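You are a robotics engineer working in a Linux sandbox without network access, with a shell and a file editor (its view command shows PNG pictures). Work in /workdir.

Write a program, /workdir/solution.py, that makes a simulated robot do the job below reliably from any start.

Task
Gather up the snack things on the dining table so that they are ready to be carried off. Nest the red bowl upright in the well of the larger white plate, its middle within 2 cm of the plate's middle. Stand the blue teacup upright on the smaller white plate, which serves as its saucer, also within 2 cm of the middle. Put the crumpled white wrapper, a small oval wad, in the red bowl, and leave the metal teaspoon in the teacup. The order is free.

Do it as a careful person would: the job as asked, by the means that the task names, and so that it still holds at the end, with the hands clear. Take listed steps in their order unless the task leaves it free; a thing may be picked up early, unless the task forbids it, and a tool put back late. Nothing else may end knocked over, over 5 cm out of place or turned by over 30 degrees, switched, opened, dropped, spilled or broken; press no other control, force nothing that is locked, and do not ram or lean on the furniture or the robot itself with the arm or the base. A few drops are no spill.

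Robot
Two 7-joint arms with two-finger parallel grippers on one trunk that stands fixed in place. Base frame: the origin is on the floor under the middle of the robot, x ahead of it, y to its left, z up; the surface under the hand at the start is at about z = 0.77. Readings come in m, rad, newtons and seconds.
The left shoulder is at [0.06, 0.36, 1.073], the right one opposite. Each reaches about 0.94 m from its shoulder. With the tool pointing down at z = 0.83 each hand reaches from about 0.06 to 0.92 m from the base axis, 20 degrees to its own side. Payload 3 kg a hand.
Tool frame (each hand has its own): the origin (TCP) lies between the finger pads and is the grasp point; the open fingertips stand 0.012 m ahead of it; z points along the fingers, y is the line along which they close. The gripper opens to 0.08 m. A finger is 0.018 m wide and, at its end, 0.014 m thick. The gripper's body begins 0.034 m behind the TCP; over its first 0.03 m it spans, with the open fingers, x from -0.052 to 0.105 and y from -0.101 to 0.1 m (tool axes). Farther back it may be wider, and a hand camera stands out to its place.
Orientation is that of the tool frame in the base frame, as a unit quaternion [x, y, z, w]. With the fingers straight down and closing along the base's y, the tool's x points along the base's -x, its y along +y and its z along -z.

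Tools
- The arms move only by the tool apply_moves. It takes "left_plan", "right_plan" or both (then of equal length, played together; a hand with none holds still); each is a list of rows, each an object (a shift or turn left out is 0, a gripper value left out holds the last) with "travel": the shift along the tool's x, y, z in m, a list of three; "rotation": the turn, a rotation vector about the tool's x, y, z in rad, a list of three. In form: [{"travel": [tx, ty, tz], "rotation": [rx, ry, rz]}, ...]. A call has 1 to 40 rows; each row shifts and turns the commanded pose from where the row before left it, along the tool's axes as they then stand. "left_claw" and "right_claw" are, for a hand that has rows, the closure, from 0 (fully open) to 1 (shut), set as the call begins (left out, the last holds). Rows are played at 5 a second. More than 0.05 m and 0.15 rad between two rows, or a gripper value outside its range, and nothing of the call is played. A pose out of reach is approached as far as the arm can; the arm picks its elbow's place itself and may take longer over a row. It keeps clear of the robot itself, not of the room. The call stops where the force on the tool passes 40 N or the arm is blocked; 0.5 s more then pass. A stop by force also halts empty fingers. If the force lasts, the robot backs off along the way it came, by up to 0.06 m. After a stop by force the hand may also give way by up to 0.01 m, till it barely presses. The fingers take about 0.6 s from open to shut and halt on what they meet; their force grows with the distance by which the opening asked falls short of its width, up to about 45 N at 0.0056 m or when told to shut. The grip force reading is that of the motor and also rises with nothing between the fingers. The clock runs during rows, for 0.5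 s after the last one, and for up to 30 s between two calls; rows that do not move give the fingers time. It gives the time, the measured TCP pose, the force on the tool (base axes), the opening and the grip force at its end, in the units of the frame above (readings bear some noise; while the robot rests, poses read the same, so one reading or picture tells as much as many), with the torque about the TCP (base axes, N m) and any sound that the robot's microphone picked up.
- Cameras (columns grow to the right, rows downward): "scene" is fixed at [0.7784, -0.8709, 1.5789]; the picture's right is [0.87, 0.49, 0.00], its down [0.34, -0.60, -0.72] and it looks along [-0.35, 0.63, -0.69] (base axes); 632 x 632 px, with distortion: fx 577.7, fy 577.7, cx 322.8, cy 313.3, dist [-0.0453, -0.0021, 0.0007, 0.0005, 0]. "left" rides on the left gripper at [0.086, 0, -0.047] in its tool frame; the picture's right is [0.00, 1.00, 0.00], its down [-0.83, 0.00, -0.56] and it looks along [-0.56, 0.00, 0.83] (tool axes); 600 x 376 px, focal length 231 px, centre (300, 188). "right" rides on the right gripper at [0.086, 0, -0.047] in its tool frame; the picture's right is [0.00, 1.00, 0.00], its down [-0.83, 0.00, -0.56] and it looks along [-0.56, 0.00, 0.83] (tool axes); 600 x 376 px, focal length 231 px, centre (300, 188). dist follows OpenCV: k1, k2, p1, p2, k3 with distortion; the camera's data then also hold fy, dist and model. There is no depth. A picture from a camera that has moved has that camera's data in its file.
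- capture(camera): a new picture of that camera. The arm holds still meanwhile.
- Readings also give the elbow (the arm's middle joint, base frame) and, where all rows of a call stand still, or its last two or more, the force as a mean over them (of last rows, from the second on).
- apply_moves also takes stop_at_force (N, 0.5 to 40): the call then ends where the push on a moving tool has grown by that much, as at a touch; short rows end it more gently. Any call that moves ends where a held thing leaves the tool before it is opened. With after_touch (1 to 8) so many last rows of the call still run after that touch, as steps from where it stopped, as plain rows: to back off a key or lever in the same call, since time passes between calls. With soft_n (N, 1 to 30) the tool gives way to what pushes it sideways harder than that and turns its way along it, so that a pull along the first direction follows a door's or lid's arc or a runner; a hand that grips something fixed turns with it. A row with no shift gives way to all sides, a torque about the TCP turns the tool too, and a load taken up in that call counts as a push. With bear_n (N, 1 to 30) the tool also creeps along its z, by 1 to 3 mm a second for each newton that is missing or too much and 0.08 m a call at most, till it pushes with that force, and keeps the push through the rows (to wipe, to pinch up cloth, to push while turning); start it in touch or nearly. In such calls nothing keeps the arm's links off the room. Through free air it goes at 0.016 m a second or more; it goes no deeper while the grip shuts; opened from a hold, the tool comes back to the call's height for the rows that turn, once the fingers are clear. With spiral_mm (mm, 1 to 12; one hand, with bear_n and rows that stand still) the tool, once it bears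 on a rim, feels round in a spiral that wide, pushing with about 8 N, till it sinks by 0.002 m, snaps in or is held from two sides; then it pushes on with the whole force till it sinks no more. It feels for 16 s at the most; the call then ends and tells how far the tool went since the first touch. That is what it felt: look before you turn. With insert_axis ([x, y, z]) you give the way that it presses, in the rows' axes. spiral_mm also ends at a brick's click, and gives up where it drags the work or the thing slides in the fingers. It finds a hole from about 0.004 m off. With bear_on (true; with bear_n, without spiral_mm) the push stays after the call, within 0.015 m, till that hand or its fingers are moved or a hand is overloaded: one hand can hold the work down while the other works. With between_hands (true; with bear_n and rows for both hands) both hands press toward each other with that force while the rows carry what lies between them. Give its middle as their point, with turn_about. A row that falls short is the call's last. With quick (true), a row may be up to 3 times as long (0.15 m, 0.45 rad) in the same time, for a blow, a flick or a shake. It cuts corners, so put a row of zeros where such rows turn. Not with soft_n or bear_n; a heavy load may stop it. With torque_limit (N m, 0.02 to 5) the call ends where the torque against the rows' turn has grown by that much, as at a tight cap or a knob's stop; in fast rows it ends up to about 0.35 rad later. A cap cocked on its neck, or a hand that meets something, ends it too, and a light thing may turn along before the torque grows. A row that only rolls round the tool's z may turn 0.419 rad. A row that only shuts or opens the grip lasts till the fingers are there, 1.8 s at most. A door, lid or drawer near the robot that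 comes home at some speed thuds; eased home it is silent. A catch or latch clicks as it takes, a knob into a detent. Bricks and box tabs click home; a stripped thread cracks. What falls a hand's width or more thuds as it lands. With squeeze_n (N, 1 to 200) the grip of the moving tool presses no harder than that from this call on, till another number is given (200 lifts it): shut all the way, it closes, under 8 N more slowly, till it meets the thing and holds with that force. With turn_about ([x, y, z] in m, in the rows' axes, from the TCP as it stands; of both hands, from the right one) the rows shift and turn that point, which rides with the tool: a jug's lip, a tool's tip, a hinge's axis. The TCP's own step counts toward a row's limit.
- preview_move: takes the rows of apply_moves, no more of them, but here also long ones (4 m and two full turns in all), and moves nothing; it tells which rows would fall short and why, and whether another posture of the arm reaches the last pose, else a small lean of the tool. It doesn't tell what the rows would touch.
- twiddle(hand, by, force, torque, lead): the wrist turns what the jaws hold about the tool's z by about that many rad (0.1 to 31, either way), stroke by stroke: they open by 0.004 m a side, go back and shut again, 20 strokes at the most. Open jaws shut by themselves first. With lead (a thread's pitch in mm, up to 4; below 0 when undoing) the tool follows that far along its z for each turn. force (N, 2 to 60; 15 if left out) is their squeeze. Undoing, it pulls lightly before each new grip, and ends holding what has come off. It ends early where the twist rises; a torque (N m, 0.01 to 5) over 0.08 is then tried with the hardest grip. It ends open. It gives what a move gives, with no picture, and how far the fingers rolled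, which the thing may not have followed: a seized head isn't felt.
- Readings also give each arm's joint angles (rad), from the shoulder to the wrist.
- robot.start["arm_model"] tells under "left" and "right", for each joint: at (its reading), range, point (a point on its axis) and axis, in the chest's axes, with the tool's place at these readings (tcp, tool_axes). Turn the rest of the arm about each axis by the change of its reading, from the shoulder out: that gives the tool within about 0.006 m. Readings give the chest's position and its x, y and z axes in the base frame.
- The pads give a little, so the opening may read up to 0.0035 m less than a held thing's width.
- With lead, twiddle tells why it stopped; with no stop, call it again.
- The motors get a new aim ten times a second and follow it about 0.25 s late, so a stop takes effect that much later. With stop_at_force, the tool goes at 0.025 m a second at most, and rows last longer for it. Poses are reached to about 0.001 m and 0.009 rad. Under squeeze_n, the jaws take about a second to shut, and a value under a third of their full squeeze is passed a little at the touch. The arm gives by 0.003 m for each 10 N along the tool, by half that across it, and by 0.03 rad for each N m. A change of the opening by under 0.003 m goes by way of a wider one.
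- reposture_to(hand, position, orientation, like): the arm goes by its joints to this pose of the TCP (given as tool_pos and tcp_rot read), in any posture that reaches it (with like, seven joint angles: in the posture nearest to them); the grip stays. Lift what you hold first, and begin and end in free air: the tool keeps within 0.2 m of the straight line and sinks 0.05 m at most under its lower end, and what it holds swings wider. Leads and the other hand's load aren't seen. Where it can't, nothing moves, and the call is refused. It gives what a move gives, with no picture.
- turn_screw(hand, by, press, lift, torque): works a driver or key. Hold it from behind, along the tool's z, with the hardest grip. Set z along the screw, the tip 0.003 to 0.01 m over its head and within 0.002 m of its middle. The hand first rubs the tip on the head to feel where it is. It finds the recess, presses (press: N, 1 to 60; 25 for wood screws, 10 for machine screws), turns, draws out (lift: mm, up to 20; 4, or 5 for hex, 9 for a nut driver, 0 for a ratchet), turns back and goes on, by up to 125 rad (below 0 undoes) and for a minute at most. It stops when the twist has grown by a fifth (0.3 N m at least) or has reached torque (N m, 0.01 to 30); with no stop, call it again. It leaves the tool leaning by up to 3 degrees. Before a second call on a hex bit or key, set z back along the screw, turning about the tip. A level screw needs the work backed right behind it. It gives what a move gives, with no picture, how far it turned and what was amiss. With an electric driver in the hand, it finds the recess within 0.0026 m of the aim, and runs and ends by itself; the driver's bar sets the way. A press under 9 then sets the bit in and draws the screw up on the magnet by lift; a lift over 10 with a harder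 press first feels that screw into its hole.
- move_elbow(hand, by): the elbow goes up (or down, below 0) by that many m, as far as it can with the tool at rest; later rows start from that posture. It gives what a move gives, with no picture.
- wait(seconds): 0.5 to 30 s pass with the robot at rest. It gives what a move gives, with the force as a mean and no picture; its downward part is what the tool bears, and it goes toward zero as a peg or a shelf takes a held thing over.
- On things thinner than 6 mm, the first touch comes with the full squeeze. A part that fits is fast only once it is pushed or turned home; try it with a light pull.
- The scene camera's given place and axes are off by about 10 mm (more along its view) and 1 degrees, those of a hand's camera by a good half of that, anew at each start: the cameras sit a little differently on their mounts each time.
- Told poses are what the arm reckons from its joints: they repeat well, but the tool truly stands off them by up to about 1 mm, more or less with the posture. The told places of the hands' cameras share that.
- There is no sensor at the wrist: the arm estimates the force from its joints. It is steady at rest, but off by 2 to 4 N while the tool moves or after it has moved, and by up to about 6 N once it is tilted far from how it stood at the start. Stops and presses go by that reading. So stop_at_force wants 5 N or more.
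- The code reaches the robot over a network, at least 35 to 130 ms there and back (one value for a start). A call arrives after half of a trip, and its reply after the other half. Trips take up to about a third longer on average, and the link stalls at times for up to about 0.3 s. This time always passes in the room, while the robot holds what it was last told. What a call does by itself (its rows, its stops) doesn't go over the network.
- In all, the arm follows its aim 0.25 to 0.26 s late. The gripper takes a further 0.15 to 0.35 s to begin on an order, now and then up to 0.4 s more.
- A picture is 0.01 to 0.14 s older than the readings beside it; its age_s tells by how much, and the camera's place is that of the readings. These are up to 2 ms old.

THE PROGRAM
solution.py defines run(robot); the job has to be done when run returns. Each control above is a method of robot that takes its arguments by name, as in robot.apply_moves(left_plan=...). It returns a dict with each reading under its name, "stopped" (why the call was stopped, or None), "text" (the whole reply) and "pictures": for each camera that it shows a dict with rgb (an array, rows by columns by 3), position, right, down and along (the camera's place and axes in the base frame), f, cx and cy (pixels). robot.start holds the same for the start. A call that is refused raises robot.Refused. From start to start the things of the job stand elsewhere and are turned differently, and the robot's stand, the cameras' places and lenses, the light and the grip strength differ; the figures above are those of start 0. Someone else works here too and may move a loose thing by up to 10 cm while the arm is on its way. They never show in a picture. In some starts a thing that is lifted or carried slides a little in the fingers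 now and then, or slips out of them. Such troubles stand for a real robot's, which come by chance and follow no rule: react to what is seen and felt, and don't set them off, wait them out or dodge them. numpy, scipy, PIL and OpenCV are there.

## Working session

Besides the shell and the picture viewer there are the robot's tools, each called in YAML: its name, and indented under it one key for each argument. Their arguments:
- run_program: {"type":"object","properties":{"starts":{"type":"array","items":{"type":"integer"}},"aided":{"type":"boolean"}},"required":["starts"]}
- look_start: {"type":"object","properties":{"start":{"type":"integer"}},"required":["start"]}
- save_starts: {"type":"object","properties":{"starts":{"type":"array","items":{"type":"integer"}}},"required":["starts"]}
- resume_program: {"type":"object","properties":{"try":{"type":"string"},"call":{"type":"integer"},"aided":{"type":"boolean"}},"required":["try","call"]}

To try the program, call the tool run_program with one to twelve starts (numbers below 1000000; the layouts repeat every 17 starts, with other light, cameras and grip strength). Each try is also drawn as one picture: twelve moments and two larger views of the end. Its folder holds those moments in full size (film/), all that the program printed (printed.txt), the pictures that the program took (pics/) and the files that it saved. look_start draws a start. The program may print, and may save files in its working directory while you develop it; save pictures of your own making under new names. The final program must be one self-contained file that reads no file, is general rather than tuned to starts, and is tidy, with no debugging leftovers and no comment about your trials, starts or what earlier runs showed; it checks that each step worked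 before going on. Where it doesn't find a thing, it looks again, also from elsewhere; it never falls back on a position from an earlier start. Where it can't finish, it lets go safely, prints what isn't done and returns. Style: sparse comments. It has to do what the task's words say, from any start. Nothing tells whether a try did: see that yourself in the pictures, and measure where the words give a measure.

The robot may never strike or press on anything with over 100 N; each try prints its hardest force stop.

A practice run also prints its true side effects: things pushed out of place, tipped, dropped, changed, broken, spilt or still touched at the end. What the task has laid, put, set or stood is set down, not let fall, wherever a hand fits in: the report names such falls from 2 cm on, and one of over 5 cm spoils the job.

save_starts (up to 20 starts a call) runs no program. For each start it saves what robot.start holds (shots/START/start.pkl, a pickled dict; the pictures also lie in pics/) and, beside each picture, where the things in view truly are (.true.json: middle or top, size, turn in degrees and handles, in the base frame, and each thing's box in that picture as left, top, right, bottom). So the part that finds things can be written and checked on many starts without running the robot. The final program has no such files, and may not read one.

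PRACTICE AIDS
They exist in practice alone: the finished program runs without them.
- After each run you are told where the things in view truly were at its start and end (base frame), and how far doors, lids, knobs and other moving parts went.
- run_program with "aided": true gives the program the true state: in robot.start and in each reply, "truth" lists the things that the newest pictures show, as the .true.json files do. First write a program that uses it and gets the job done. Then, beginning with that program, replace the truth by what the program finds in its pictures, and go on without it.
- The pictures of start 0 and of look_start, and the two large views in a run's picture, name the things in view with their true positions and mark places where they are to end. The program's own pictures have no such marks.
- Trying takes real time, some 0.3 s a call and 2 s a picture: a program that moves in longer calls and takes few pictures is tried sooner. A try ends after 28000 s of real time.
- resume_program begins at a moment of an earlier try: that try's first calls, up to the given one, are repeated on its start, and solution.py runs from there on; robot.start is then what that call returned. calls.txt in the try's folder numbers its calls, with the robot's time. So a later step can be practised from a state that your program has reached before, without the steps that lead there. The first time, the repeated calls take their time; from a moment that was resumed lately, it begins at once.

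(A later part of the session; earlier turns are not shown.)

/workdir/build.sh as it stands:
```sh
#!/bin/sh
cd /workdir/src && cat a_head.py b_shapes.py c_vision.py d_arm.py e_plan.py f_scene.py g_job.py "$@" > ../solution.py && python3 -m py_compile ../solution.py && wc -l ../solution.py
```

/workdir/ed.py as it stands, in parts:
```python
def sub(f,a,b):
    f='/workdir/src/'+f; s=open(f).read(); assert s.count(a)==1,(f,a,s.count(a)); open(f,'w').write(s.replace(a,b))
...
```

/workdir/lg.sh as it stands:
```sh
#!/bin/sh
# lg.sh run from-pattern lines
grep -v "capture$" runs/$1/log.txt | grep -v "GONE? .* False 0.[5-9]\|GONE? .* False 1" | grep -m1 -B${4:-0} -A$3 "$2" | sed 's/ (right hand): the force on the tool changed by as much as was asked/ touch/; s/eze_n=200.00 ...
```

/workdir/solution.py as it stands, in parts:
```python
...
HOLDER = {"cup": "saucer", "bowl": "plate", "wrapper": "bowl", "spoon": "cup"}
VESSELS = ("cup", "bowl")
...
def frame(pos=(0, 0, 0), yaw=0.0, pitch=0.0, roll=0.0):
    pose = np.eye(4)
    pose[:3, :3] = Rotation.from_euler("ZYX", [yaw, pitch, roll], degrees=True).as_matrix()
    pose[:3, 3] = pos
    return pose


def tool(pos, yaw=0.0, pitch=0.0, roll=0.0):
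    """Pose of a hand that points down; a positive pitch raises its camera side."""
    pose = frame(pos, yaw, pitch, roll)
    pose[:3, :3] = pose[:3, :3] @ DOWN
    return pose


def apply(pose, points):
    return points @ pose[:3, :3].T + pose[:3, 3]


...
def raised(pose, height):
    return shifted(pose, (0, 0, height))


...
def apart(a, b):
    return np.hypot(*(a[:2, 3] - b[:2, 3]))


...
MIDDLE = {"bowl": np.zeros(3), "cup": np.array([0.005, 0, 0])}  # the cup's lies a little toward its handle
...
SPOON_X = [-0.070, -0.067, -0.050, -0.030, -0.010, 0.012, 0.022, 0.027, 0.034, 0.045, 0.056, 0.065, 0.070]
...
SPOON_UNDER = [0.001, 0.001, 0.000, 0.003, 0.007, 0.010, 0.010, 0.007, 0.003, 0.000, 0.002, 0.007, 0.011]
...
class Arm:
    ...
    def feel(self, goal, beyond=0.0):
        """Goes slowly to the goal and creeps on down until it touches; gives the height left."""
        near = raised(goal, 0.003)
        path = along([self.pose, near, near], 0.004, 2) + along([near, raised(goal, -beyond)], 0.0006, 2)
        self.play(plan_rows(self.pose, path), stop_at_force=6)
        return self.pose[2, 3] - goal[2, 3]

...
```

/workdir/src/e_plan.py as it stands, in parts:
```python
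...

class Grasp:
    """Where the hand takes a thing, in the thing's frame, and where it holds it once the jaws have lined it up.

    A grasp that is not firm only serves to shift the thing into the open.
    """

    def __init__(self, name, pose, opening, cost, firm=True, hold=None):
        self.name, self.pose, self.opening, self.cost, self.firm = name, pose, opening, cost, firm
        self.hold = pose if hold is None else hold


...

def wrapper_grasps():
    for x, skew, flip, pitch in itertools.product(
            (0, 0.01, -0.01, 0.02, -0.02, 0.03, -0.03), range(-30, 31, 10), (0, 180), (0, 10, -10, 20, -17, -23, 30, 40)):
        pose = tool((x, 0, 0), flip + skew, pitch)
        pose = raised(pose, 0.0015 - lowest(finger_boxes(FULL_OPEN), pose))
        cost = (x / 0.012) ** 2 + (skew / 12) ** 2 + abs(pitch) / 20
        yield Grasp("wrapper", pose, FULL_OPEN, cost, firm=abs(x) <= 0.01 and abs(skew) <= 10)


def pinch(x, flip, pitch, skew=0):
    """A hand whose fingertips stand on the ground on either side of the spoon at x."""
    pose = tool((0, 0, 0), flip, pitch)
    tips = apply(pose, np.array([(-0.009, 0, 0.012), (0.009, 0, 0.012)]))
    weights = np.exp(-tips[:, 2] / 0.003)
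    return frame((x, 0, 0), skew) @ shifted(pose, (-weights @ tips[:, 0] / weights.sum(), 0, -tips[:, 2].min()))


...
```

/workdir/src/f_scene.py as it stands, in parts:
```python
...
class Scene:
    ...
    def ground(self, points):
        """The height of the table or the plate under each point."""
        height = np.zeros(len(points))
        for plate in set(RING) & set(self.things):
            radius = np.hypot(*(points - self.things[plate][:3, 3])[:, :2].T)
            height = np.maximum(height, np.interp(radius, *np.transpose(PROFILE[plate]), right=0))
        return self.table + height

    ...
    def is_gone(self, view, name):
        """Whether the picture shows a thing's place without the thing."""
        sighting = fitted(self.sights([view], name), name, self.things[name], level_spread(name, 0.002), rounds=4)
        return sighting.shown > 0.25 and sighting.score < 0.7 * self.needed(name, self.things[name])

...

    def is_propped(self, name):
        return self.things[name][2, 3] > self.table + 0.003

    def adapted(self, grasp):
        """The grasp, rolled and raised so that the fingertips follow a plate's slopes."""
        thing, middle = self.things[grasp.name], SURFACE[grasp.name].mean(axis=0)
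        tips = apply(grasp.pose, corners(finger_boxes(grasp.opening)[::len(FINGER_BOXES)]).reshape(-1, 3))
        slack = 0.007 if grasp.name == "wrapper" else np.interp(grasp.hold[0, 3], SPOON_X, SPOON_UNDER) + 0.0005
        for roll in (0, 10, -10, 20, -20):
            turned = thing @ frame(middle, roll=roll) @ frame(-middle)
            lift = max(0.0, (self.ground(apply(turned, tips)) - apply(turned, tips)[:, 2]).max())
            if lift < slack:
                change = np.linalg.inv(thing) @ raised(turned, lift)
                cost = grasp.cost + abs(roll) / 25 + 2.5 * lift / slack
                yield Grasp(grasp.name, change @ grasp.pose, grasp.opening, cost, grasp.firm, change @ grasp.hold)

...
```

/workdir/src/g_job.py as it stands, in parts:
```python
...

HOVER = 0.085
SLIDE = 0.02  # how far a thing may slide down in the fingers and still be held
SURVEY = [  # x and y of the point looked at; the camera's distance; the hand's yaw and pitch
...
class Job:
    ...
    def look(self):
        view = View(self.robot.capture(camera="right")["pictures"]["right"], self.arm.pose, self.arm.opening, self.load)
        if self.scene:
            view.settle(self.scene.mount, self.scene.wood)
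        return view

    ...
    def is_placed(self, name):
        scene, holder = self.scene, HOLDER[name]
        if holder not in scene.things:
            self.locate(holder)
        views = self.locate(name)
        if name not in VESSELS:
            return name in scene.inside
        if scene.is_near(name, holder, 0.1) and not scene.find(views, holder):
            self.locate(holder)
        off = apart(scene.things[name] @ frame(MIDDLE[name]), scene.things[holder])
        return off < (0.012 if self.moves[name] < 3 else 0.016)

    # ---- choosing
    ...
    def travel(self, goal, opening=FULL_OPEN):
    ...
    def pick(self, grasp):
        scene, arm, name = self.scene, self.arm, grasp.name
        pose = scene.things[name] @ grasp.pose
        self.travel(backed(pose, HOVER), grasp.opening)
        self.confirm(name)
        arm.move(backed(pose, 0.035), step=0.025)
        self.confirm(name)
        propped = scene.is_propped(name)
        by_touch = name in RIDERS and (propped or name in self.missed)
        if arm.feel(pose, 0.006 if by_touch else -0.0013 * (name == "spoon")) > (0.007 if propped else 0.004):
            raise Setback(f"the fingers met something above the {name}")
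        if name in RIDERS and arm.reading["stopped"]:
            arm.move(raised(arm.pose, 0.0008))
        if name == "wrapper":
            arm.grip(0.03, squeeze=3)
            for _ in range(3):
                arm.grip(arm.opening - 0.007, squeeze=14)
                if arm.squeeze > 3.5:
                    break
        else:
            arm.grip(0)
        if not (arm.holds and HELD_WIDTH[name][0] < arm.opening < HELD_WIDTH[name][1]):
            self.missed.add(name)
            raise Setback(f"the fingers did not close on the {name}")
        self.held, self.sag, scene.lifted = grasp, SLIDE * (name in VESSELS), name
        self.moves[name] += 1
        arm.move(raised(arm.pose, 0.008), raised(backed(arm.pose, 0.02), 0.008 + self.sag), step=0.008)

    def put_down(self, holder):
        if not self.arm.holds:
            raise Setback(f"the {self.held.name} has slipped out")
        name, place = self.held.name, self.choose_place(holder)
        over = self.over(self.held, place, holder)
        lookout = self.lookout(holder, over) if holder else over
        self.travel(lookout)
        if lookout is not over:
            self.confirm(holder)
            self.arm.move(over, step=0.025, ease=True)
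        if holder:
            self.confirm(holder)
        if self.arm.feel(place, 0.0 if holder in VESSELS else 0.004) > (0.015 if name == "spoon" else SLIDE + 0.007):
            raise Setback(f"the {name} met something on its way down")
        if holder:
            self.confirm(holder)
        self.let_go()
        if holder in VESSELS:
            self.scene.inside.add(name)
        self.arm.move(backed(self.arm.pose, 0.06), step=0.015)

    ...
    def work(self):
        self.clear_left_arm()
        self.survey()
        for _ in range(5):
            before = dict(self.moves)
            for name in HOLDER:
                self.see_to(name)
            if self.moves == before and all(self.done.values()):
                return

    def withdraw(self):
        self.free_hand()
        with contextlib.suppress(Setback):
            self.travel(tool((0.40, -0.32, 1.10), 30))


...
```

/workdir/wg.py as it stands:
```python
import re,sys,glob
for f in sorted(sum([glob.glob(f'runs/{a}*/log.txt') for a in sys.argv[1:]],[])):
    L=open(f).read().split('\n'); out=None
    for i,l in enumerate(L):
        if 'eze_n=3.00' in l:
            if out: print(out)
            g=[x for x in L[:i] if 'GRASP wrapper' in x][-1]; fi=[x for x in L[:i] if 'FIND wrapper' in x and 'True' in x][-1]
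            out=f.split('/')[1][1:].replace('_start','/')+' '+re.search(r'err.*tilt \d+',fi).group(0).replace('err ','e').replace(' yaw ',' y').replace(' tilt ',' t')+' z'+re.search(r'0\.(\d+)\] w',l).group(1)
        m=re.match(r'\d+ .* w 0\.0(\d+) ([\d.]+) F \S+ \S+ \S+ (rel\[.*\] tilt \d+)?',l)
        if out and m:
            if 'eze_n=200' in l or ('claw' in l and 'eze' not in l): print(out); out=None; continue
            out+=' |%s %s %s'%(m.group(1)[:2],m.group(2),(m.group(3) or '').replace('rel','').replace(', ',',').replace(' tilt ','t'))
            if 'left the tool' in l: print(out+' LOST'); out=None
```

```bash
cd /workdir; ls runs | sed 's/_start.*//' | uniq -c | tail -6 | tr '\n' ' '; echo; ./lg.sh 021_start1068 "GRASP spoon" 26 | grep -v "GONE? .* False"; grep SURVEY runs/021_*/log.txt | cut -c9-100; python3 wg.py 021
```

```text
      8 012       4 013       9 014       2 015       8 016       9 021 
   GRASP spoon cup True ([-0.032, 0.0, 0.013, 0.0, 10.0, 0.0], 0.5, [0.3, -0.23, 0.78, 0.97, 10.0, 0.0]) 0.2s
93 130.8 r 6 _claw=0.62 [0.3142, -0.231, 0.8657] w 0.0302 0.0 F [-1.2, -2.6, 1.8]    
95 132.1 r 3  [0.306, -0.2313, 0.8169] w 0.0302 0.0 F [-1.3, -3.7, 0.2]    
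97 135.4 r 13 force=6.00 [0.2993, -0.2307, 0.7837] w 0.0302 0.0 F [-1.6, -2.4, 1.6]    
98 136.2 r 3 _claw=1.00 [0.2993, -0.2312, 0.7832] w 0.0101 1.6 F [-1.1, -2.0, 1.9]  row 1 (right hand): the force on the tool passed its limit at 40 N (the re  
99 136.8 r 6  [0.2997, -0.2312, 0.7831] w 0.0194 0.0 F [-2.6, -0.8, 1.6] rel[-35, 1, 0] tilt 0 row 1 (right hand): the force on the tool passed its limit at 40 N (the re 
PRINT spoon: a move was row 1 (right hand): the force on the tool passed its limit at 40 N (the readings are from after the stop)
100 138.3 r 3 _claw=0.53 [0.2997, -0.2311, 0.7831] w 0.0371 0.1 F [-0.6, -1.7, 2.3]    
101 140.5 r 8  [0.3077, -0.2312, 0.8623] w 0.0371 0.1 F [-0.9, -0.9, 0.8]    
103 141.9 r 4 _claw=0.00 [0.3383, -0.2311, 0.9645] w 0.0796 0.0 F [-0.7, -2.0, 0.4]    
   FIND spoon 1 True ['0.60/1.0', '0.24/1.0', '0.23/1.0', '0.22/1.0', '0.60/1.0'] [ 0.331 -0.231  0.769] 1 0 err 2.8 yaw 0 tilt 0 0.8s
   PLACED? spoon False 360.9
   GRASP spoon cup True ([-0.032, 0.0, 0.013, 0.0, 10.0, 0.0], 0.5, [0.3, -0.23, 0.78, 1.23, 10.0, 0.0]) 0.2s
106 145.0 r 4 _claw=0.62 [0.3141, -0.2307, 0.8658] w 0.0299 0.0 F [-3.5, -0.3, 1.5]    
108 146.3 r 3  [0.3045, -0.2325, 0.8167] w 0.0299 0.0 F [0.1, 0.1, 2.9]    
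110 149.6 r 12 force=6.00 [0.2994, -0.2319, 0.7836] w 0.0299 0.1 F [-0.1, -0.9, 2.6]    
111 151.1 r 3 _claw=1.00 [0.2994, -0.232, 0.7836] w 0.0072 34.5 F [-2.0, -2.9, 2.2]    
112 152.8 r 6  [0.3032, -0.2317, 0.8111] w 0.0072 33.8 F [-1.1, -1.6, 1.1] rel[-35, 0, 0] tilt 2   
   PLACE cup [0.455, -0.545, 0.861, -0.0, 50.0, 0.0] 0.0s
115 156.9 r 16  [0.4845, -0.4928, 0.9539] w 0.0072 34.2 F [0.1, -1.1, 1.9] rel[-35, 0, 0] tilt 40   
117 158.6 r 5  [0.4547, -0.5447, 0.9431] w 0.0072 33.3 F [-0.2, -1.1, 1.8] rel[-35, 1, 0] tilt 40   
119 164.6 r 27 force=6.00 [0.4553, -0.5453, 0.8616] w 0.0072 34.0 F [-1.6, -0.9, 3.0] rel[-35, 0, 0] tilt 40   
121 166.2 r 3 _claw=0.69 [0.4554, -0.5453, 0.8617] w 0.0252 0.0 F [-1.9, -2.5, 4.7]    
122 167.8 r 5  [0.5011, -0.5454, 0.9004] w 0.0252 0.2 F [-2.7, -1.3, 1.5]    
124 170.2 r 5 _claw=0.00 [0.4838, -0.5449, 1.024] w 0.0799 0.0 F [-0.5, -1.8, 1.6]    
   FIND cup 1 True ['0.89/0.9', '0.25/0.8', '0.19/1.0', '0.18/1.0', '0.89/1.0'] [ 0.511 -0.545  0.774] 69 0 err 0.9 yaw -0 tilt 0 0.4s
   NESTED spoon 0.38/1.0
_start1014/log.txt:   SURVEY 0.7693 [-2.5 -0.5  3.1] 1974 5788 16.5s
_start1031/log.txt:   SURVEY 0.7698 [-4.3 -3.8  5.9] 1815 5723 16.0s
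_start1034/log.txt:   SURVEY 0.7701 [ 1.4  0.2 -2.6] 2131 6373 16.6s
_start1038/log.txt:   SURVEY 0.7705 [-2.9 -5.4  4.6] 1964 5216 15.9s
_start1048/log.txt:   SURVEY 0.7697 [-3.  -3.4  0.3] 1772 5676 15.7s
_start1068/log.txt:   SURVEY 0.7688 [-0.9 -2.1  8. ] 2189 6011 16.8s
_start1069/log.txt:   SURVEY 0.7701 [-4.6  2.5 11.5] 1778 5277 15.7s
_start1070/log.txt:   SURVEY 0.7699 [-3.7  4.2  1.2] 1812 5030 15.1s
_start29/log.txt:   SURVEY 0.7696 [-3.9  2.  15.4] 1924 5398 16.5s
21/1014 e0.4 y3 t0 z7828 |55 1.9  |48 6.6  |48 6.5 [1,0,-3]t1 |48 6.3 [0,1,-2]t0 |48 6.7 [0,2,-3]t1 |48 5.9 [-1,-1,-1]t6
21/1031 e1.0 y1 t0 z7834 |56 1.5  |50 5.0  |50 5.1 [0,0,-2]t0 |50 4.7 [1,0,-2]t0 |50 4.0 [0,1,-2]t0 |50 4.4 [0,1,-2]t0
21/1034 e2.0 y-177 t0 z7832 |55 1.8  |49 5.8  |49 5.8 [-4,-1,-3]t1 |49 6.0 [-4,-1,-1]t3 |51 0.1 [-24,2,58]t23 LOST
21/1034 e8.5 y-179 t23 z7996 |59 1.7  |55 0.4  LOST
21/1038 e3.0 y-176 t0 z7837 |55 1.8  |49 6.4  |49 5.9 [-2,-1,-1]t0 |49 5.5 [-2,-1,-2]t0 |49 5.4 [-2,-1,-1]t0 |49 5.8 [-2,-1,-1]t1
21/1048 e0.1 y1 t0 z7839 |57 1.0  LOST
21/1068 e4.6 y-177 t0 z7818 |56 0.6  |51 4.9  |51 4.6 [-5,-1,-4]t1 |51 4.6 [-5,0,-4]t0 |51 4.5 [-5,0,-4]t1 |51 4.3 [-5,0,-4]t1
21/1069 e1.2 y-175 t0 z7853 |57 0.9  |51 8.8  |50 6.1 [-1,-2,0]t0 |50 5.7 [-2,-2,-1]t1 |50 6.3 [-3,-3,0]t0 |50 6.5 [-3,-3,0]t1
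21/1070 e1.7 y4 t0 z7849 |52 3.4  |47 7.4  |47 7.7 [-1,1,-1]t0 |47 6.9 [-1,1,-1]t11 |47 7.0 [-1,1,0]t12 |47 7.8 [-1,1,0]t12
21/29 e2.5 y1 t0 z7851 |55 2.3  |49 5.7  |49 5.8 [-1,1,0]t1 |49 5.2 [0,0,0]t1 |49 5.8 [-1,1,-1]t1 |49 5.3 [-1,0,-1]t1
```

```bash
cd /workdir; cat runs/013_*/trials.txt | awk '{k=$2" "$3; n[k]++; if($1=="OK")o[k]++} END{for(k in n) printf "%s %d/%d | ", k,o[k],n[k]}'; echo; python3 - <<'E'
from ed import *
G='g_job.py'
sub(G,'''        if arm.feel(pose, 0.006 if by_touch else -0.0013 * (name == "spoon")) > (0.007 if propped else 0.004):
''','''        if arm.feel(pose, 0.006 if by_touch else 0.0) > (0.007 if propped else 0.004):
''')
sub('e_plan.py','''def wrapper_grasps():''','''def wrapper_grasps():''')
sub('e_plan.py','''raised(pose, 0.0015 - lowest''','''raised(pose, TIP_GAP - lowest''')
sub('e_plan.py','''-tips[:, 2].min()))''','''TIP_GAP - tips[:, 2].min()))''')
sub('e_plan.py','''"""A hand whose fingertips stand on the ground on either side of the spoon at x."""''','''"""A hand whose fingertips are just off the ground on either side of the spoon at x."""''')
sub('e_plan.py','''class Grasp:
''','''TIP_GAP = 0.0019


class Grasp:
''')
sub('f_scene.py','''        slack = 0.007 if grasp.name == "wrapper" else np.interp(grasp.hold[0, 3], SPOON_X, SPOON_UNDER) + 0.0005
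''','''        slack = 0.0085 if grasp.name == "wrapper" else np.interp(grasp.hold[0, 3], SPOON_X, SPOON_UNDER) + 0.0005
''')
sub('f_scene.py','''            lift = max(0.0, (self.ground(apply(turned, tips)) - apply(turned, tips)[:, 2]).max())
''','''            lift = max(0.0, (self.ground(apply(turned, tips)) - apply(turned, tips)[:, 2]).max() + TIP_GAP)
''')
sub('f_scene.py','''    def is_propped(self, name):
''','''    def off_centre(self, vessel):
        return apart(self.things[vessel] @ frame(MIDDLE[vessel]), self.things[HOLDER[vessel]])

    def is_propped(self, name):
''')
sub(G,'''        off = apart(scene.things[name] @ frame(MIDDLE[name]), scene.things[holder])
        return off < (0.012 if self.moves[name] < 3 else 0.016)
''','''        return scene.off_centre(name) < (0.012 if self.moves[name] < 3 else CENTRED)

    def still_stands(self):
        """Whether a look from the rest pose shows the vessels still in the middle of their plates."""
        self.travel(REST)
        view, scene = self.look(), self.scene
        return all(scene.off_centre(name) < CENTRED and not scene.is_gone(view, name) and not scene.is_gone(view, HOLDER[name])
                   for name in VESSELS)
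''')
sub(G,'''all(self.done.values()):
''','''all(self.done.values()) and self.still_stands():
''')
sub(G,'''self.travel(tool((0.40, -0.32, 1.10), 30))''','''self.travel(REST)''')
sub(G,'''HOVER = 0.085
''','''REST = tool((0.40, -0.32, 1.10), 30)
HOVER = 0.085
CENTRED = 0.016
''')
E
./build.sh dev2.py; grep -n -A12 "def adapted" solution.py
```

```text
0.003 0.011 7/7 | 0.001 0.011 6/6 | 0.003 0.003 5/6 | 0.001 0.003 4/4 | 0.005 0.011 4/4 | 0.001 0.007 6/6 | 0.003 0.007 7/8 | 0.005 0.003 6/6 |   0/2 | 0.005 0.007 4/7 | 
1522 ../solution.py
1045:    def adapted(self, grasp):
1046-        """The grasp, rolled and raised so that the fingertips follow a plate's slopes."""
1047-        thing, middle = self.things[grasp.name], SURFACE[grasp.name].mean(axis=0)
1048-        tips = apply(grasp.pose, corners(finger_boxes(grasp.opening)[::len(FINGER_BOXES)]).reshape(-1, 3))
1049-        slack = 0.0085 if grasp.name == "wrapper" else np.interp(grasp.hold[0, 3], SPOON_X, SPOON_UNDER) + 0.0005
1050-        for roll in (0, 10, -10, 20, -20):
1051-            turned = thing @ frame(middle, roll=roll) @ frame(-middle)
1052-            lift = max(0.0, (self.ground(apply(turned, tips)) - apply(turned, tips)[:, 2]).max() + TIP_GAP)
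1053-            if lift < slack:
1054-                change = np.linalg.inv(thing) @ raised(turned, lift)
1055-                cost = grasp.cost + abs(roll) / 25 + 2.5 * lift / slack
1056-                yield Grasp(grasp.name, change @ grasp.pose, grasp.opening, cost, grasp.firm, change @ grasp.hold)
1057-
```

```bash
cd /workdir; python3 - <<'E'
from ed import *
sub('g_job.py','''0.0 if holder in VESSELS else 0.004)''','''0.004 * (name in VESSELS))''')
E
./build.sh dev2.py
```

```text
1522 ../solution.py
```

run_program:
  starts: [2000,2001,2002,2003,2004,2005,2006,2007,2008,2009,2010,2011]
  aided: true

```text
start 2000: the program ran to its end; ended at 176 s after 127 calls; force stops 0; side effects: none; picture: runs/022_start2000/film.png
truly, at the start (base frame, m): stoneware bowl middle [0.71, 0.0, 0.801], turned 0.0 degrees; dinner plate middle [0.444, -0.026, 0.782], turned 24.0 degrees; teacup middle [0.39, -0.438, 0.801], turned 90.0 degrees; dessert plate middle [0.56, -0.54, 0.78], turned 0.0 degrees; crumpled wrapper middle [0.496, -0.304, 0.785], turned 43.0 degrees; teaspoon middle [0.38, -0.29, 0.777], turned 90.0 degrees
truly, at the end (base frame, m): stoneware bowl middle [0.44, -0.02, 0.806], turned 9.0 degrees; dinner plate middle [0.444, -0.026, 0.782], turned 24.0 degrees; teacup middle [0.559, -0.535, 0.806], turned 77.0 degrees; dessert plate middle [0.56, -0.54, 0.78], turned 0.0 degrees; crumpled wrapper middle [0.441, -0.022, 0.81], turned 37.0 degrees; teaspoon middle [0.556, -0.579, 0.83], turned 89.0 degrees

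start 2001: the program ran to its end; ended at 170 s after 126 calls; force stops 0; side effects: none; picture: runs/022_start2001/film.png
truly, at the start (base frame, m): stoneware bowl middle [0.71, 0.0, 0.801], turned 0.0 degrees; dinner plate middle [0.48, -0.07, 0.782], turned 0.0 degrees; teacup middle [0.39, -0.438, 0.801], turned 90.0 degrees; dessert plate middle [0.56, -0.54, 0.78], turned 0.0 degrees; crumpled wrapper middle [0.574, -0.349, 0.785], turned 0.0 degrees; teaspoon middle [0.443, -0.257, 0.777], turned -19.0 degrees; card file box middle [0.759, -0.419, 0.812], turned 12.0 degrees; glasses case middle [0.35, -0.812, 0.839], turned 19.0 degrees; padded mailer middle [0.813, -0.309, 0.871], turned 25.0 degrees
truly, at the end (base frame, m): stoneware bowl middle [0.475, -0.064, 0.806], turned 10.0 degrees; dinner plate middle [0.48, -0.07, 0.782], turned 0.0 degrees; teacup middle [0.56, -0.536, 0.806], turned 77.0 degrees; dessert plate middle [0.56, -0.54, 0.78], turned 0.0 degrees; crumpled wrapper middle [0.474, -0.066, 0.811], turned 6.0 degrees; teaspoon middle [0.526, -0.538, 0.83], turned -15.0 degrees

start 2002: the program ran to its end; ended at 185 s after 133 calls; force stops 0; side effects: crumpled wrapper was let fall 4 cm into its place; picture: runs/022_start2002/film.png
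truly, at the start (base frame, m): stoneware bowl middle [0.71, 0.0, 0.801], turned 0.0 degrees; dinner plate middle [0.457, -0.023, 0.782], turned 23.0 degrees; teacup middle [0.363, -0.433, 0.801], turned 90.0 degrees; dessert plate middle [0.56, -0.54, 0.78], turned 0.0 degrees; crumpled wrapper middle [0.56, -0.274, 0.785], turned -171.0 degrees; teaspoon middle [0.4, -0.248, 0.777], turned 14.0 degrees; glasses case middle [0.35, -0.812, 0.839], turned 19.0 degrees; holiday card box middle [0.814, -0.202, 0.814], turned 12.0 degrees; file folder middle [0.329, -0.853, 0.812], turned 12.0 degrees; padded mailer middle [0.813, -0.309, 0.871], turned 25.0 degrees
truly, at the end (base frame, m): stoneware bowl middle [0.454, -0.018, 0.806], turned 8.0 degrees; dinner plate middle [0.457, -0.023, 0.782], turned 23.0 degrees; teacup middle [0.565, -0.535, 0.806], turned 89.0 degrees; dessert plate middle [0.56, -0.54, 0.78], turned 0.0 degrees; crumpled wrapper middle [0.456, -0.015, 0.807], turned -175.0 degrees; teaspoon middle [0.534, -0.554, 0.829], turned 15.0 degrees
cup: the cup is not where it was
wrapper: a move was stopped in row 9 (right hand): the held thing left the tool

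start 2003: the program ran to its end; ended at 178 s after 127 calls; force stops 0; side effects: none; picture: runs/022_start2003/film.png
truly, at the start (base frame, m): stoneware bowl middle [0.66, 0.0, 0.801], turned 0.0 degrees; dinner plate middle [0.43, -0.07, 0.782], turned 0.0 degrees; teacup middle [0.34, -0.438, 0.801], turned 90.0 degrees; dessert plate middle [0.51, -0.54, 0.78], turned 0.0 degrees; crumpled wrapper middle [0.403, -0.315, 0.785], turned -153.0 degrees; teaspoon middle [0.334, -0.23, 0.777], turned 1.0 degrees; glasses case middle [0.3, -0.812, 0.839], turned 19.0 degrees; card file box middle [0.709, -0.419, 0.812], turned 12.0 degrees; file folder middle [0.279, -0.853, 0.812], turned 12.0 degrees; padded mailer middle [0.763, -0.309, 0.871], turned 25.0 degrees
truly, at the end (base frame, m): stoneware bowl middle [0.431, -0.071, 0.806], turned -1.0 degrees; dinner plate middle [0.43, -0.07, 0.782], turned 0.0 degrees; teacup middle [0.519, -0.536, 0.806], turned 66.0 degrees; dessert plate middle [0.51, -0.54, 0.78], turned 0.0 degrees; crumpled wrapper middle [0.43, -0.068, 0.81], turned -154.0 degrees; teaspoon middle [0.481, -0.547, 0.831], turned -1.0 degrees; padded mailer middle [0.763, -0.309, 0.871], turned 25.0 degrees; card file box middle [0.709, -0.419, 0.812], turned 12.0 degrees

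start 2004: the program ran to its end; ended at 226 s after 161 calls; force stops 0; side effects: none; picture: runs/022_start2004/film.png
truly, at the start (base frame, m): stoneware bowl middle [0.71, 0.0, 0.801], turned 0.0 degrees; dinner plate middle [0.478, -0.03, 0.782], turned -179.0 degrees; teacup middle [0.398, -0.353, 0.801], turned 90.0 degrees; dessert plate middle [0.56, -0.54, 0.78], turned 0.0 degrees; crumpled wrapper middle [0.529, -0.379, 0.785], turned -158.0 degrees; teaspoon middle [0.527, -0.252, 0.777], turned -166.0 degrees; card file box middle [0.759, -0.419, 0.812], turned 12.0 degrees; holiday card box middle [0.814, -0.202, 0.814], turned 12.0 degrees; padded mailer middle [0.813, -0.309, 0.871], turned 25.0 degrees
truly, at the end (base frame, m): stoneware bowl middle [0.475, -0.023, 0.806], turned 8.0 degrees; dinner plate middle [0.478, -0.03, 0.782], turned -179.0 degrees; teacup middle [0.564, -0.532, 0.806], turned 73.0 degrees; dessert plate middle [0.56, -0.54, 0.78], turned 0.0 degrees; crumpled wrapper middle [0.474, -0.021, 0.81], turned -148.0 degrees; teaspoon middle [0.592, -0.534, 0.83], turned -162.0 degrees
spoon: a move was stopped in row 12 (right hand): the held thing left the tool

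start 2005: the program ran to its end; ended at 249 s after 177 calls; force stops 0; side effects: none; picture: runs/022_start2005/film.png
truly, at the start (base frame, m): stoneware bowl middle [0.71, 0.0, 0.801], turned 0.0 degrees; dinner plate middle [0.48, -0.07, 0.782], turned 0.0 degrees; teacup middle [0.408, -0.435, 0.801], turned 90.0 degrees; dessert plate middle [0.56, -0.54, 0.78], turned 0.0 degrees; crumpled wrapper middle [0.56, -0.344, 0.785], turned 54.0 degrees; teaspoon middle [0.403, -0.284, 0.777], turned -101.0 degrees; glasses case middle [0.35, -0.812, 0.839], turned 19.0 degrees; file folder middle [0.329, -0.853, 0.812], turned 12.0 degrees
truly, at the end (base frame, m): stoneware bowl middle [0.477, -0.065, 0.806], turned 7.0 degrees; dinner plate middle [0.48, -0.07, 0.782], turned 0.0 degrees; teacup middle [0.556, -0.536, 0.806], turned 93.0 degrees; dessert plate middle [0.56, -0.54, 0.78], turned 0.0 degrees; crumpled wrapper middle [0.48, -0.067, 0.81], turned 72.0 degrees; teaspoon middle [0.567, -0.518, 0.829], turned -103.0 degrees
wrapper: a move was stopped in row 4 (right hand): the held thing left the tool
wrapper: the wrapper has slipped out
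spoon: a move was stopped in row 10 (right hand): the held thing left the tool

start 2006: the program ran to its end; ended at 177 s after 127 calls; force stops 0; side effects: crumpled wrapper was let fall 3 cm into its place; picture: runs/022_start2006/film.png
truly, at the start (base frame, m): stoneware bowl middle [0.66, -0.05, 0.801], turned 0.0 degrees; dinner plate middle [0.411, -0.105, 0.782], turned -160.0 degrees; teacup middle [0.34, -0.488, 0.801], turned 90.0 degrees; dessert plate middle [0.51, -0.59, 0.78], turned 0.0 degrees; crumpled wrapper middle [0.538, -0.372, 0.785], turned -4.0 degrees; teaspoon middle [0.338, -0.356, 0.777], turned -47.0 degrees
truly, at the end (base frame, m): stoneware bowl middle [0.411, -0.105, 0.806], turned 3.0 degrees; dinner plate middle [0.411, -0.105, 0.782], turned -160.0 degrees; teacup middle [0.517, -0.584, 0.806], turned 72.0 degrees; dessert plate middle [0.51, -0.59, 0.78], turned 0.0 degrees; crumpled wrapper middle [0.409, -0.101, 0.811], turned 5.0 degrees; teaspoon middle [0.492, -0.57, 0.83], turned -47.0 degrees; padded mailer middle [0.763, -0.359, 0.871], turned 25.0 degrees; card file box middle [0.709, -0.469, 0.812], turned 12.0 degrees

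start 2007: the program ran to its end; ended at 181 s after 135 calls; force stops 0; side effects: none; picture: runs/022_start2007/film.png
truly, at the start (base frame, m): stoneware bowl middle [0.71, 0.0, 0.801], turned 0.0 degrees; dinner plate middle [0.48, -0.07, 0.782], turned 0.0 degrees; teacup middle [0.37, -0.438, 0.801], turned 90.0 degrees; dessert plate middle [0.56, -0.54, 0.78], turned 0.0 degrees; crumpled wrapper middle [0.464, -0.263, 0.785], turned -170.0 degrees; teaspoon middle [0.38, -0.29, 0.777], turned 90.0 degrees
truly, at the end (base frame, m): stoneware bowl middle [0.476, -0.064, 0.806], turned 9.0 degrees; dinner plate middle [0.48, -0.07, 0.782], turned 0.0 degrees; teacup middle [0.563, -0.532, 0.806], turned 90.0 degrees; dessert plate middle [0.56, -0.54, 0.78], turned 0.0 degrees; crumpled wrapper middle [0.477, -0.061, 0.81], turned -179.0 degrees; teaspoon middle [0.564, -0.575, 0.829], turned 90.0 degrees
cup: the cup is not where it was

start 2008: the program ran to its end; ended at 179 s after 135 calls; force stops 0; side effects: none; picture: runs/022_start2008/film.png
truly, at the start (base frame, m): stoneware bowl middle [0.71, 0.0, 0.801], turned 0.0 degrees; dinner plate middle [0.436, -0.084, 0.782], turned 169.0 degrees; teacup middle [0.401, -0.421, 0.801], turned 90.0 degrees; dessert plate middle [0.56, -0.54, 0.78], turned 0.0 degrees; crumpled wrapper middle [0.605, -0.361, 0.785], turned 51.0 degrees; teaspoon middle [0.393, -0.303, 0.777], turned -164.0 degrees
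truly, at the end (base frame, m): stoneware bowl middle [0.441, -0.083, 0.806], turned -5.0 degrees; dinner plate middle [0.436, -0.084, 0.782], turned 169.0 degrees; teacup middle [0.559, -0.535, 0.806], turned 81.0 degrees; dessert plate middle [0.56, -0.54, 0.78], turned 0.0 degrees; crumpled wrapper middle [0.441, -0.088, 0.816], turned 41.0 degrees; teaspoon middle [0.589, -0.538, 0.831], turned -165.0 degrees
bowl: the bowl is not where it was

start 2009: the program ran to its end; ended at 205 s after 144 calls; force stops 0; side effects: none; picture: runs/022_start2009/film.png
truly, at the start (base frame, m): stoneware bowl middle [0.71, 0.0, 0.801], turned 0.0 degrees; dinner plate middle [0.45, 0.008, 0.782], turned 90.0 degrees; teacup middle [0.352, -0.371, 0.801], turned 90.0 degrees; dessert plate middle [0.56, -0.54, 0.78], turned 0.0 degrees; crumpled wrapper middle [0.639, -0.277, 0.785], turned -140.0 degrees; teaspoon middle [0.441, -0.27, 0.777], turned 172.0 degrees; glasses case middle [0.35, -0.812, 0.839], turned 19.0 degrees
truly, at the end (base frame, m): stoneware bowl middle [0.447, 0.013, 0.806], turned 7.0 degrees; dinner plate middle [0.45, 0.008, 0.782], turned 90.0 degrees; teacup middle [0.563, -0.532, 0.806], turned 90.0 degrees; dessert plate middle [0.56, -0.54, 0.78], turned 0.0 degrees; crumpled wrapper middle [0.448, 0.014, 0.811], turned -141.0 degrees; teaspoon middle [0.596, -0.552, 0.83], turned 164.0 degrees

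start 2010: the program ran to its end; ended at 179 s after 127 calls; force stops 0; side effects: none; picture: runs/022_start2010/film.png
truly, at the start (base frame, m): stoneware bowl middle [0.66, -0.05, 0.801], turned 0.0 degrees; dinner plate middle [0.412, -0.078, 0.782], turned 170.0 degrees; teacup middle [0.34, -0.488, 0.801], turned 90.0 degrees; dessert plate middle [0.51, -0.59, 0.78], turned 0.0 degrees; crumpled wrapper middle [0.517, -0.348, 0.785], turned -2.0 degrees; teaspoon middle [0.398, -0.286, 0.777], turned 2.0 degrees; holiday card box middle [0.764, -0.252, 0.814], turned 12.0 degrees; padded mailer middle [0.763, -0.359, 0.871], turned 25.0 degrees
truly, at the end (base frame, m): stoneware bowl middle [0.411, -0.078, 0.806], turned 0.0 degrees; dinner plate middle [0.412, -0.078, 0.782], turned 170.0 degrees; teacup middle [0.514, -0.585, 0.806], turned 75.0 degrees; dessert plate middle [0.51, -0.59, 0.78], turned 0.0 degrees; crumpled wrapper middle [0.41, -0.081, 0.81], turned -9.0 degrees; teaspoon middle [0.478, -0.596, 0.83], turned 0.0 degrees; padded mailer middle [0.763, -0.359, 0.871], turned 25.0 degrees; card file box middle [0.709, -0.469, 0.812], turned 12.0 degrees

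start 2011: the program ran to its end; ended at 181 s after 133 calls; force stops 0; side effects: none; picture: runs/022_start2011/film.png
truly, at the start (base frame, m): stoneware bowl middle [0.71, 0.0, 0.801], turned 0.0 degrees; dinner plate middle [0.486, 0.001, 0.782], turned -176.0 degrees; teacup middle [0.399, -0.417, 0.801], turned 90.0 degrees; dessert plate middle [0.56, -0.54, 0.78], turned 0.0 degrees; crumpled wrapper middle [0.63, -0.284, 0.785], turned -28.0 degrees; teaspoon middle [0.426, -0.277, 0.777], turned 118.0 degrees
truly, at the end (base frame, m): stoneware bowl middle [0.484, 0.005, 0.806], turned 9.0 degrees; dinner plate middle [0.486, 0.001, 0.782], turned -176.0 degrees; teacup middle [0.567, -0.536, 0.806], turned 64.0 degrees; dessert plate middle [0.56, -0.54, 0.78], turned 0.0 degrees; crumpled wrapper middle [0.483, 0.004, 0.811], turned -39.0 degrees; teaspoon middle [0.579, -0.576, 0.831], turned 119.0 degrees
cup: the cup is not where it was
```

```bash
cd /workdir; python3 wg.py 022; ./lg.sh 022_start2006 "PLACE bowl" 14 | grep -v "GONE? .* False"; ./lg.sh 022_start2002 "PLACE bowl" 12 | grep -v "GONE? .* False"
```

```text
22/2000 e2.2 y2 t0 z7833 |55 1.6  |49 5.7  |49 5.6 [2,1,-2]t0 |49 5.6 [2,1,-2]t0 |49 5.7 [2,1,-2]t0 |49 5.1 [2,0,-2]t0
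22/2001 e1.3 y1 t0 z7845 |55 2.1  |50 5.4  |50 4.8 [-1,1,-1]t0 |50 5.0 [0,0,-2]t0 |50 5.0 [-1,0,-1]t0 |50 4.6 [0,1,-1]t0
22/2002 e2.6 y-177 t0 z7862 |55 1.1  |49 6.4  |49 5.1 [-3,-1,1]t0 |49 5.5 [-2,-1,1]t0 |48 0.1 [8,4,51]t157 LOST
22/2003 e2.1 y-177 t0 z784 |55 2.7  |49 5.9  |49 5.8 [-2,0,-1]t0 |49 6.1 [-2,-1,-2]t0 |49 6.2 [-2,-1,-1]t0 |49 6.1 [-2,-1,-2]t0
22/2004 e3.2 y-176 t0 z7854 |54 3.3  |49 8.1  |49 7.2 [-3,2,0]t0 |48 6.8 [-2,1,0]t1 |48 5.8 [-2,2,0]t0 |48 6.8 [-2,2,0]t0
22/2005 e2.3 y2 t0 z7844 |53 5.1  |48 6.0  |48 7.2 [-1,0,-1]t0 |45 0.0 [24,19,72]t0 LOST
22/2005 e2.3 y-0 t0 z7827 |54 0.5  |63 0.0  LOST
22/2005 e1.5 y2 t0 z7828 |53 4.1  |48 6.7  |47 6.6 [1,1,-3]t0 |47 7.6 [1,0,-2]t0 |47 7.1 [1,-1,-3]t1 |47 7.3 [1,0,-3]t0
22/2006 e1.2 y1 t0 z7852 |55 1.5  |49 6.5  |49 6.5 [0,0,0]t0 |49 6.2 [1,0,0]t0 |49 6.2 [1,0,0]t1 |47 0.0 [10,3,36]t48 LOST
22/2007 e2.8 y-176 t0 z7842 |55 2.0  |49 6.0  |49 5.8 [-3,-1,-1]t0 |49 5.8 [-3,-1,-1]t0 |49 5.6 [-4,-2,-1]t0 |49 5.6 [-4,-1,-1]t1
22/2008 e0.3 y-0 t0 z7847 |54 2.1  |48 5.2  |48 5.1 [-12,0,2]t0 |48 5.0 [-12,1,2]t24 |48 5.2 [-11,1,2]t23 |48 5.3 [-10,0,2]t17
22/2009 e0.4 y-176 t0 z786 |55 3.3  |50 8.3  |50 7.8 [-18,4,8]t1 |50 7.7 [-18,4,8]t1 |49 8.2 [-18,4,8]t1
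22/2009 e1.7 y-176 t0 z783 |55 1.1  |49 5.0  |49 4.9 [-1,-1,-2]t0 |49 5.3 [-1,-1,-2]t0 |49 5.2 [-2,-1,-2]t0 |49 5.5 [0,-1,-3]t0
22/2010 e1.8 y-0 t0 z7842 |54 4.7  |49 4.7  |48 5.7 [0,1,-1]t0 |48 6.0 [0,1,-1]t1 |48 6.3 [0,1,-1]t0 |48 6.9 [0,1,-2]t0
22/2011 e1.5 y178 t0 z786 |53 3.3  |47 6.5  |47 6.7 [-7,1,4]t1 |47 6.0 [-7,0,4]t12 |47 6.3 [-7,0,3]t12 |47 6.2 [-7,0,3]t12
   PLACE bowl [0.413, -0.104, 0.826, 0.0, -10.0, 0.0] 0.1s
78 118.4 r 9  [0.4758, -0.2121, 0.8574] w 0.0498 6.2 F [-1.8, 2.2, 1.0] rel[1, 0, 0] tilt 0   
80 120.9 r 9  [0.4126, -0.1043, 0.8583] w 0.0498 6.2 F [-1.5, -0.9, 0.0] rel[1, 0, 0] tilt 1   
82 122.5 r 15 force=6.00 [0.4128, -0.1044, 0.8471] w 0.0474 0.0 F [-1.6, 1.2, -0.1] rel[10, 3, 36] tilt 48 row 5 (right hand): the held thing left the tool; the commanded
84 123.8 r 3 _claw=0.23 [0.4126, -0.1044, 0.8474] w 0.0615 0.1 F [-1.0, 1.2, -0.1]    
85 125.4 r 5  [0.4022, -0.1047, 0.9065] w 0.0615 0.1 F [-0.9, 0.5, 1.7]    
87 127.4 r 6 _claw=0.00 [0.4178, -0.1039, 0.9776] w 0.0801 0.1 F [-1.2, 1.1, -1.4]    
   FIND bowl 1 True ['0.92/1.0', '0.11/0.9', '0.92/1.0', '0.10/0.8', '0.92/1.0'] [ 0.413 -0.104  0.775] 0 0 err 2.2 yaw -3 tilt 0 0.4s
   NESTED wrapper 0.37/0.8
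   PLACED? wrapper True 2.2
90 130.6 r 7 _claw=0.00 [0.3439, -0.3583, 0.9659] w 0.0801 0.1 F [-0.8, 1.1, 0.3]    
   FIND spoon 1 True ['0.58/1.0', '0.30/1.0', '0.21/1.0', '0.19/0.9', '0.58/1.0'] [ 0.339 -0.357  0.77 ] -46 0 err 1.6 yaw 1 tilt 0 0.6s
   PLACED? spoon False 295.8
   GRASP spoon cup True ([-0.032, 0.0, 0.016, 0.0, 20.0, 0.0], 0.5, [0.32, -0.33, 0.79, -45.98, 20.0, 0.0]) 0.2s
93 133.6 r 7 _claw=0.62 [0.3367, -0.3536, 0.8662] w 0.0306 0.1 F [-0.5, 1.0, 1.7]    
   PLACE bowl [0.456, -0.017, 0.827, 15.0, -10.0, 0.0] 0.1s
84 124.0 r 8  [0.5193, -0.1255, 0.8596] w 0.0499 5.5 F [-0.9, 0.5, -0.3] rel[-2, -1, 1] tilt 0   
86 126.6 r 9  [0.4564, -0.0192, 0.859] w 0.0481 0.1 F [-0.7, -0.2, 1.1] rel[8, 4, 51] tilt 157 row 9 (right hand): the held thing left the tool; the commanded pose is no 
PRINT wrapper: a move was row 9 (right hand): the held thing left the tool
87 128.2 r 3 _claw=0.22 [0.4568, -0.0191, 0.859] w 0.0621 0.0 F [-1.1, -0.1, -0.4]    
88 130.4 r 8  [0.4479, -0.0213, 0.9385] w 0.0621 0.1 F [0.2, -0.8, -1.3]    
90 132.8 r 8 _claw=0.00 [0.4944, -0.0197, 0.9742] w 0.0801 0.0 F [0.0, 0.7, 0.5]    
   FIND wrapper 1 True ['0.60/0.5'] [ 0.455 -0.013  0.776] -1 0 err 1.9 yaw 174 tilt 157 0.2s
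93 135.1 r 6 _claw=0.00 [0.3774, -0.013, 0.9836] w 0.0801 0.0 F [0.5, 0.2, 0.8]    
   FIND wrapper 2 False ['0.38/1.2', '0.14/1.2', '0.45/1.2'] 0.6s
   FIND bowl 1 True ['0.99/1.0', '0.99/1.0', '0.19/0.9', '0.13/0.9', '0.99/1.0'] [ 0.454 -0.016  0.776] 0 0 err 1.7 yaw -8 tilt 0 0.4s
   NESTED wrapper 0.70/0.7
   PLACED? wrapper True 2.9
```

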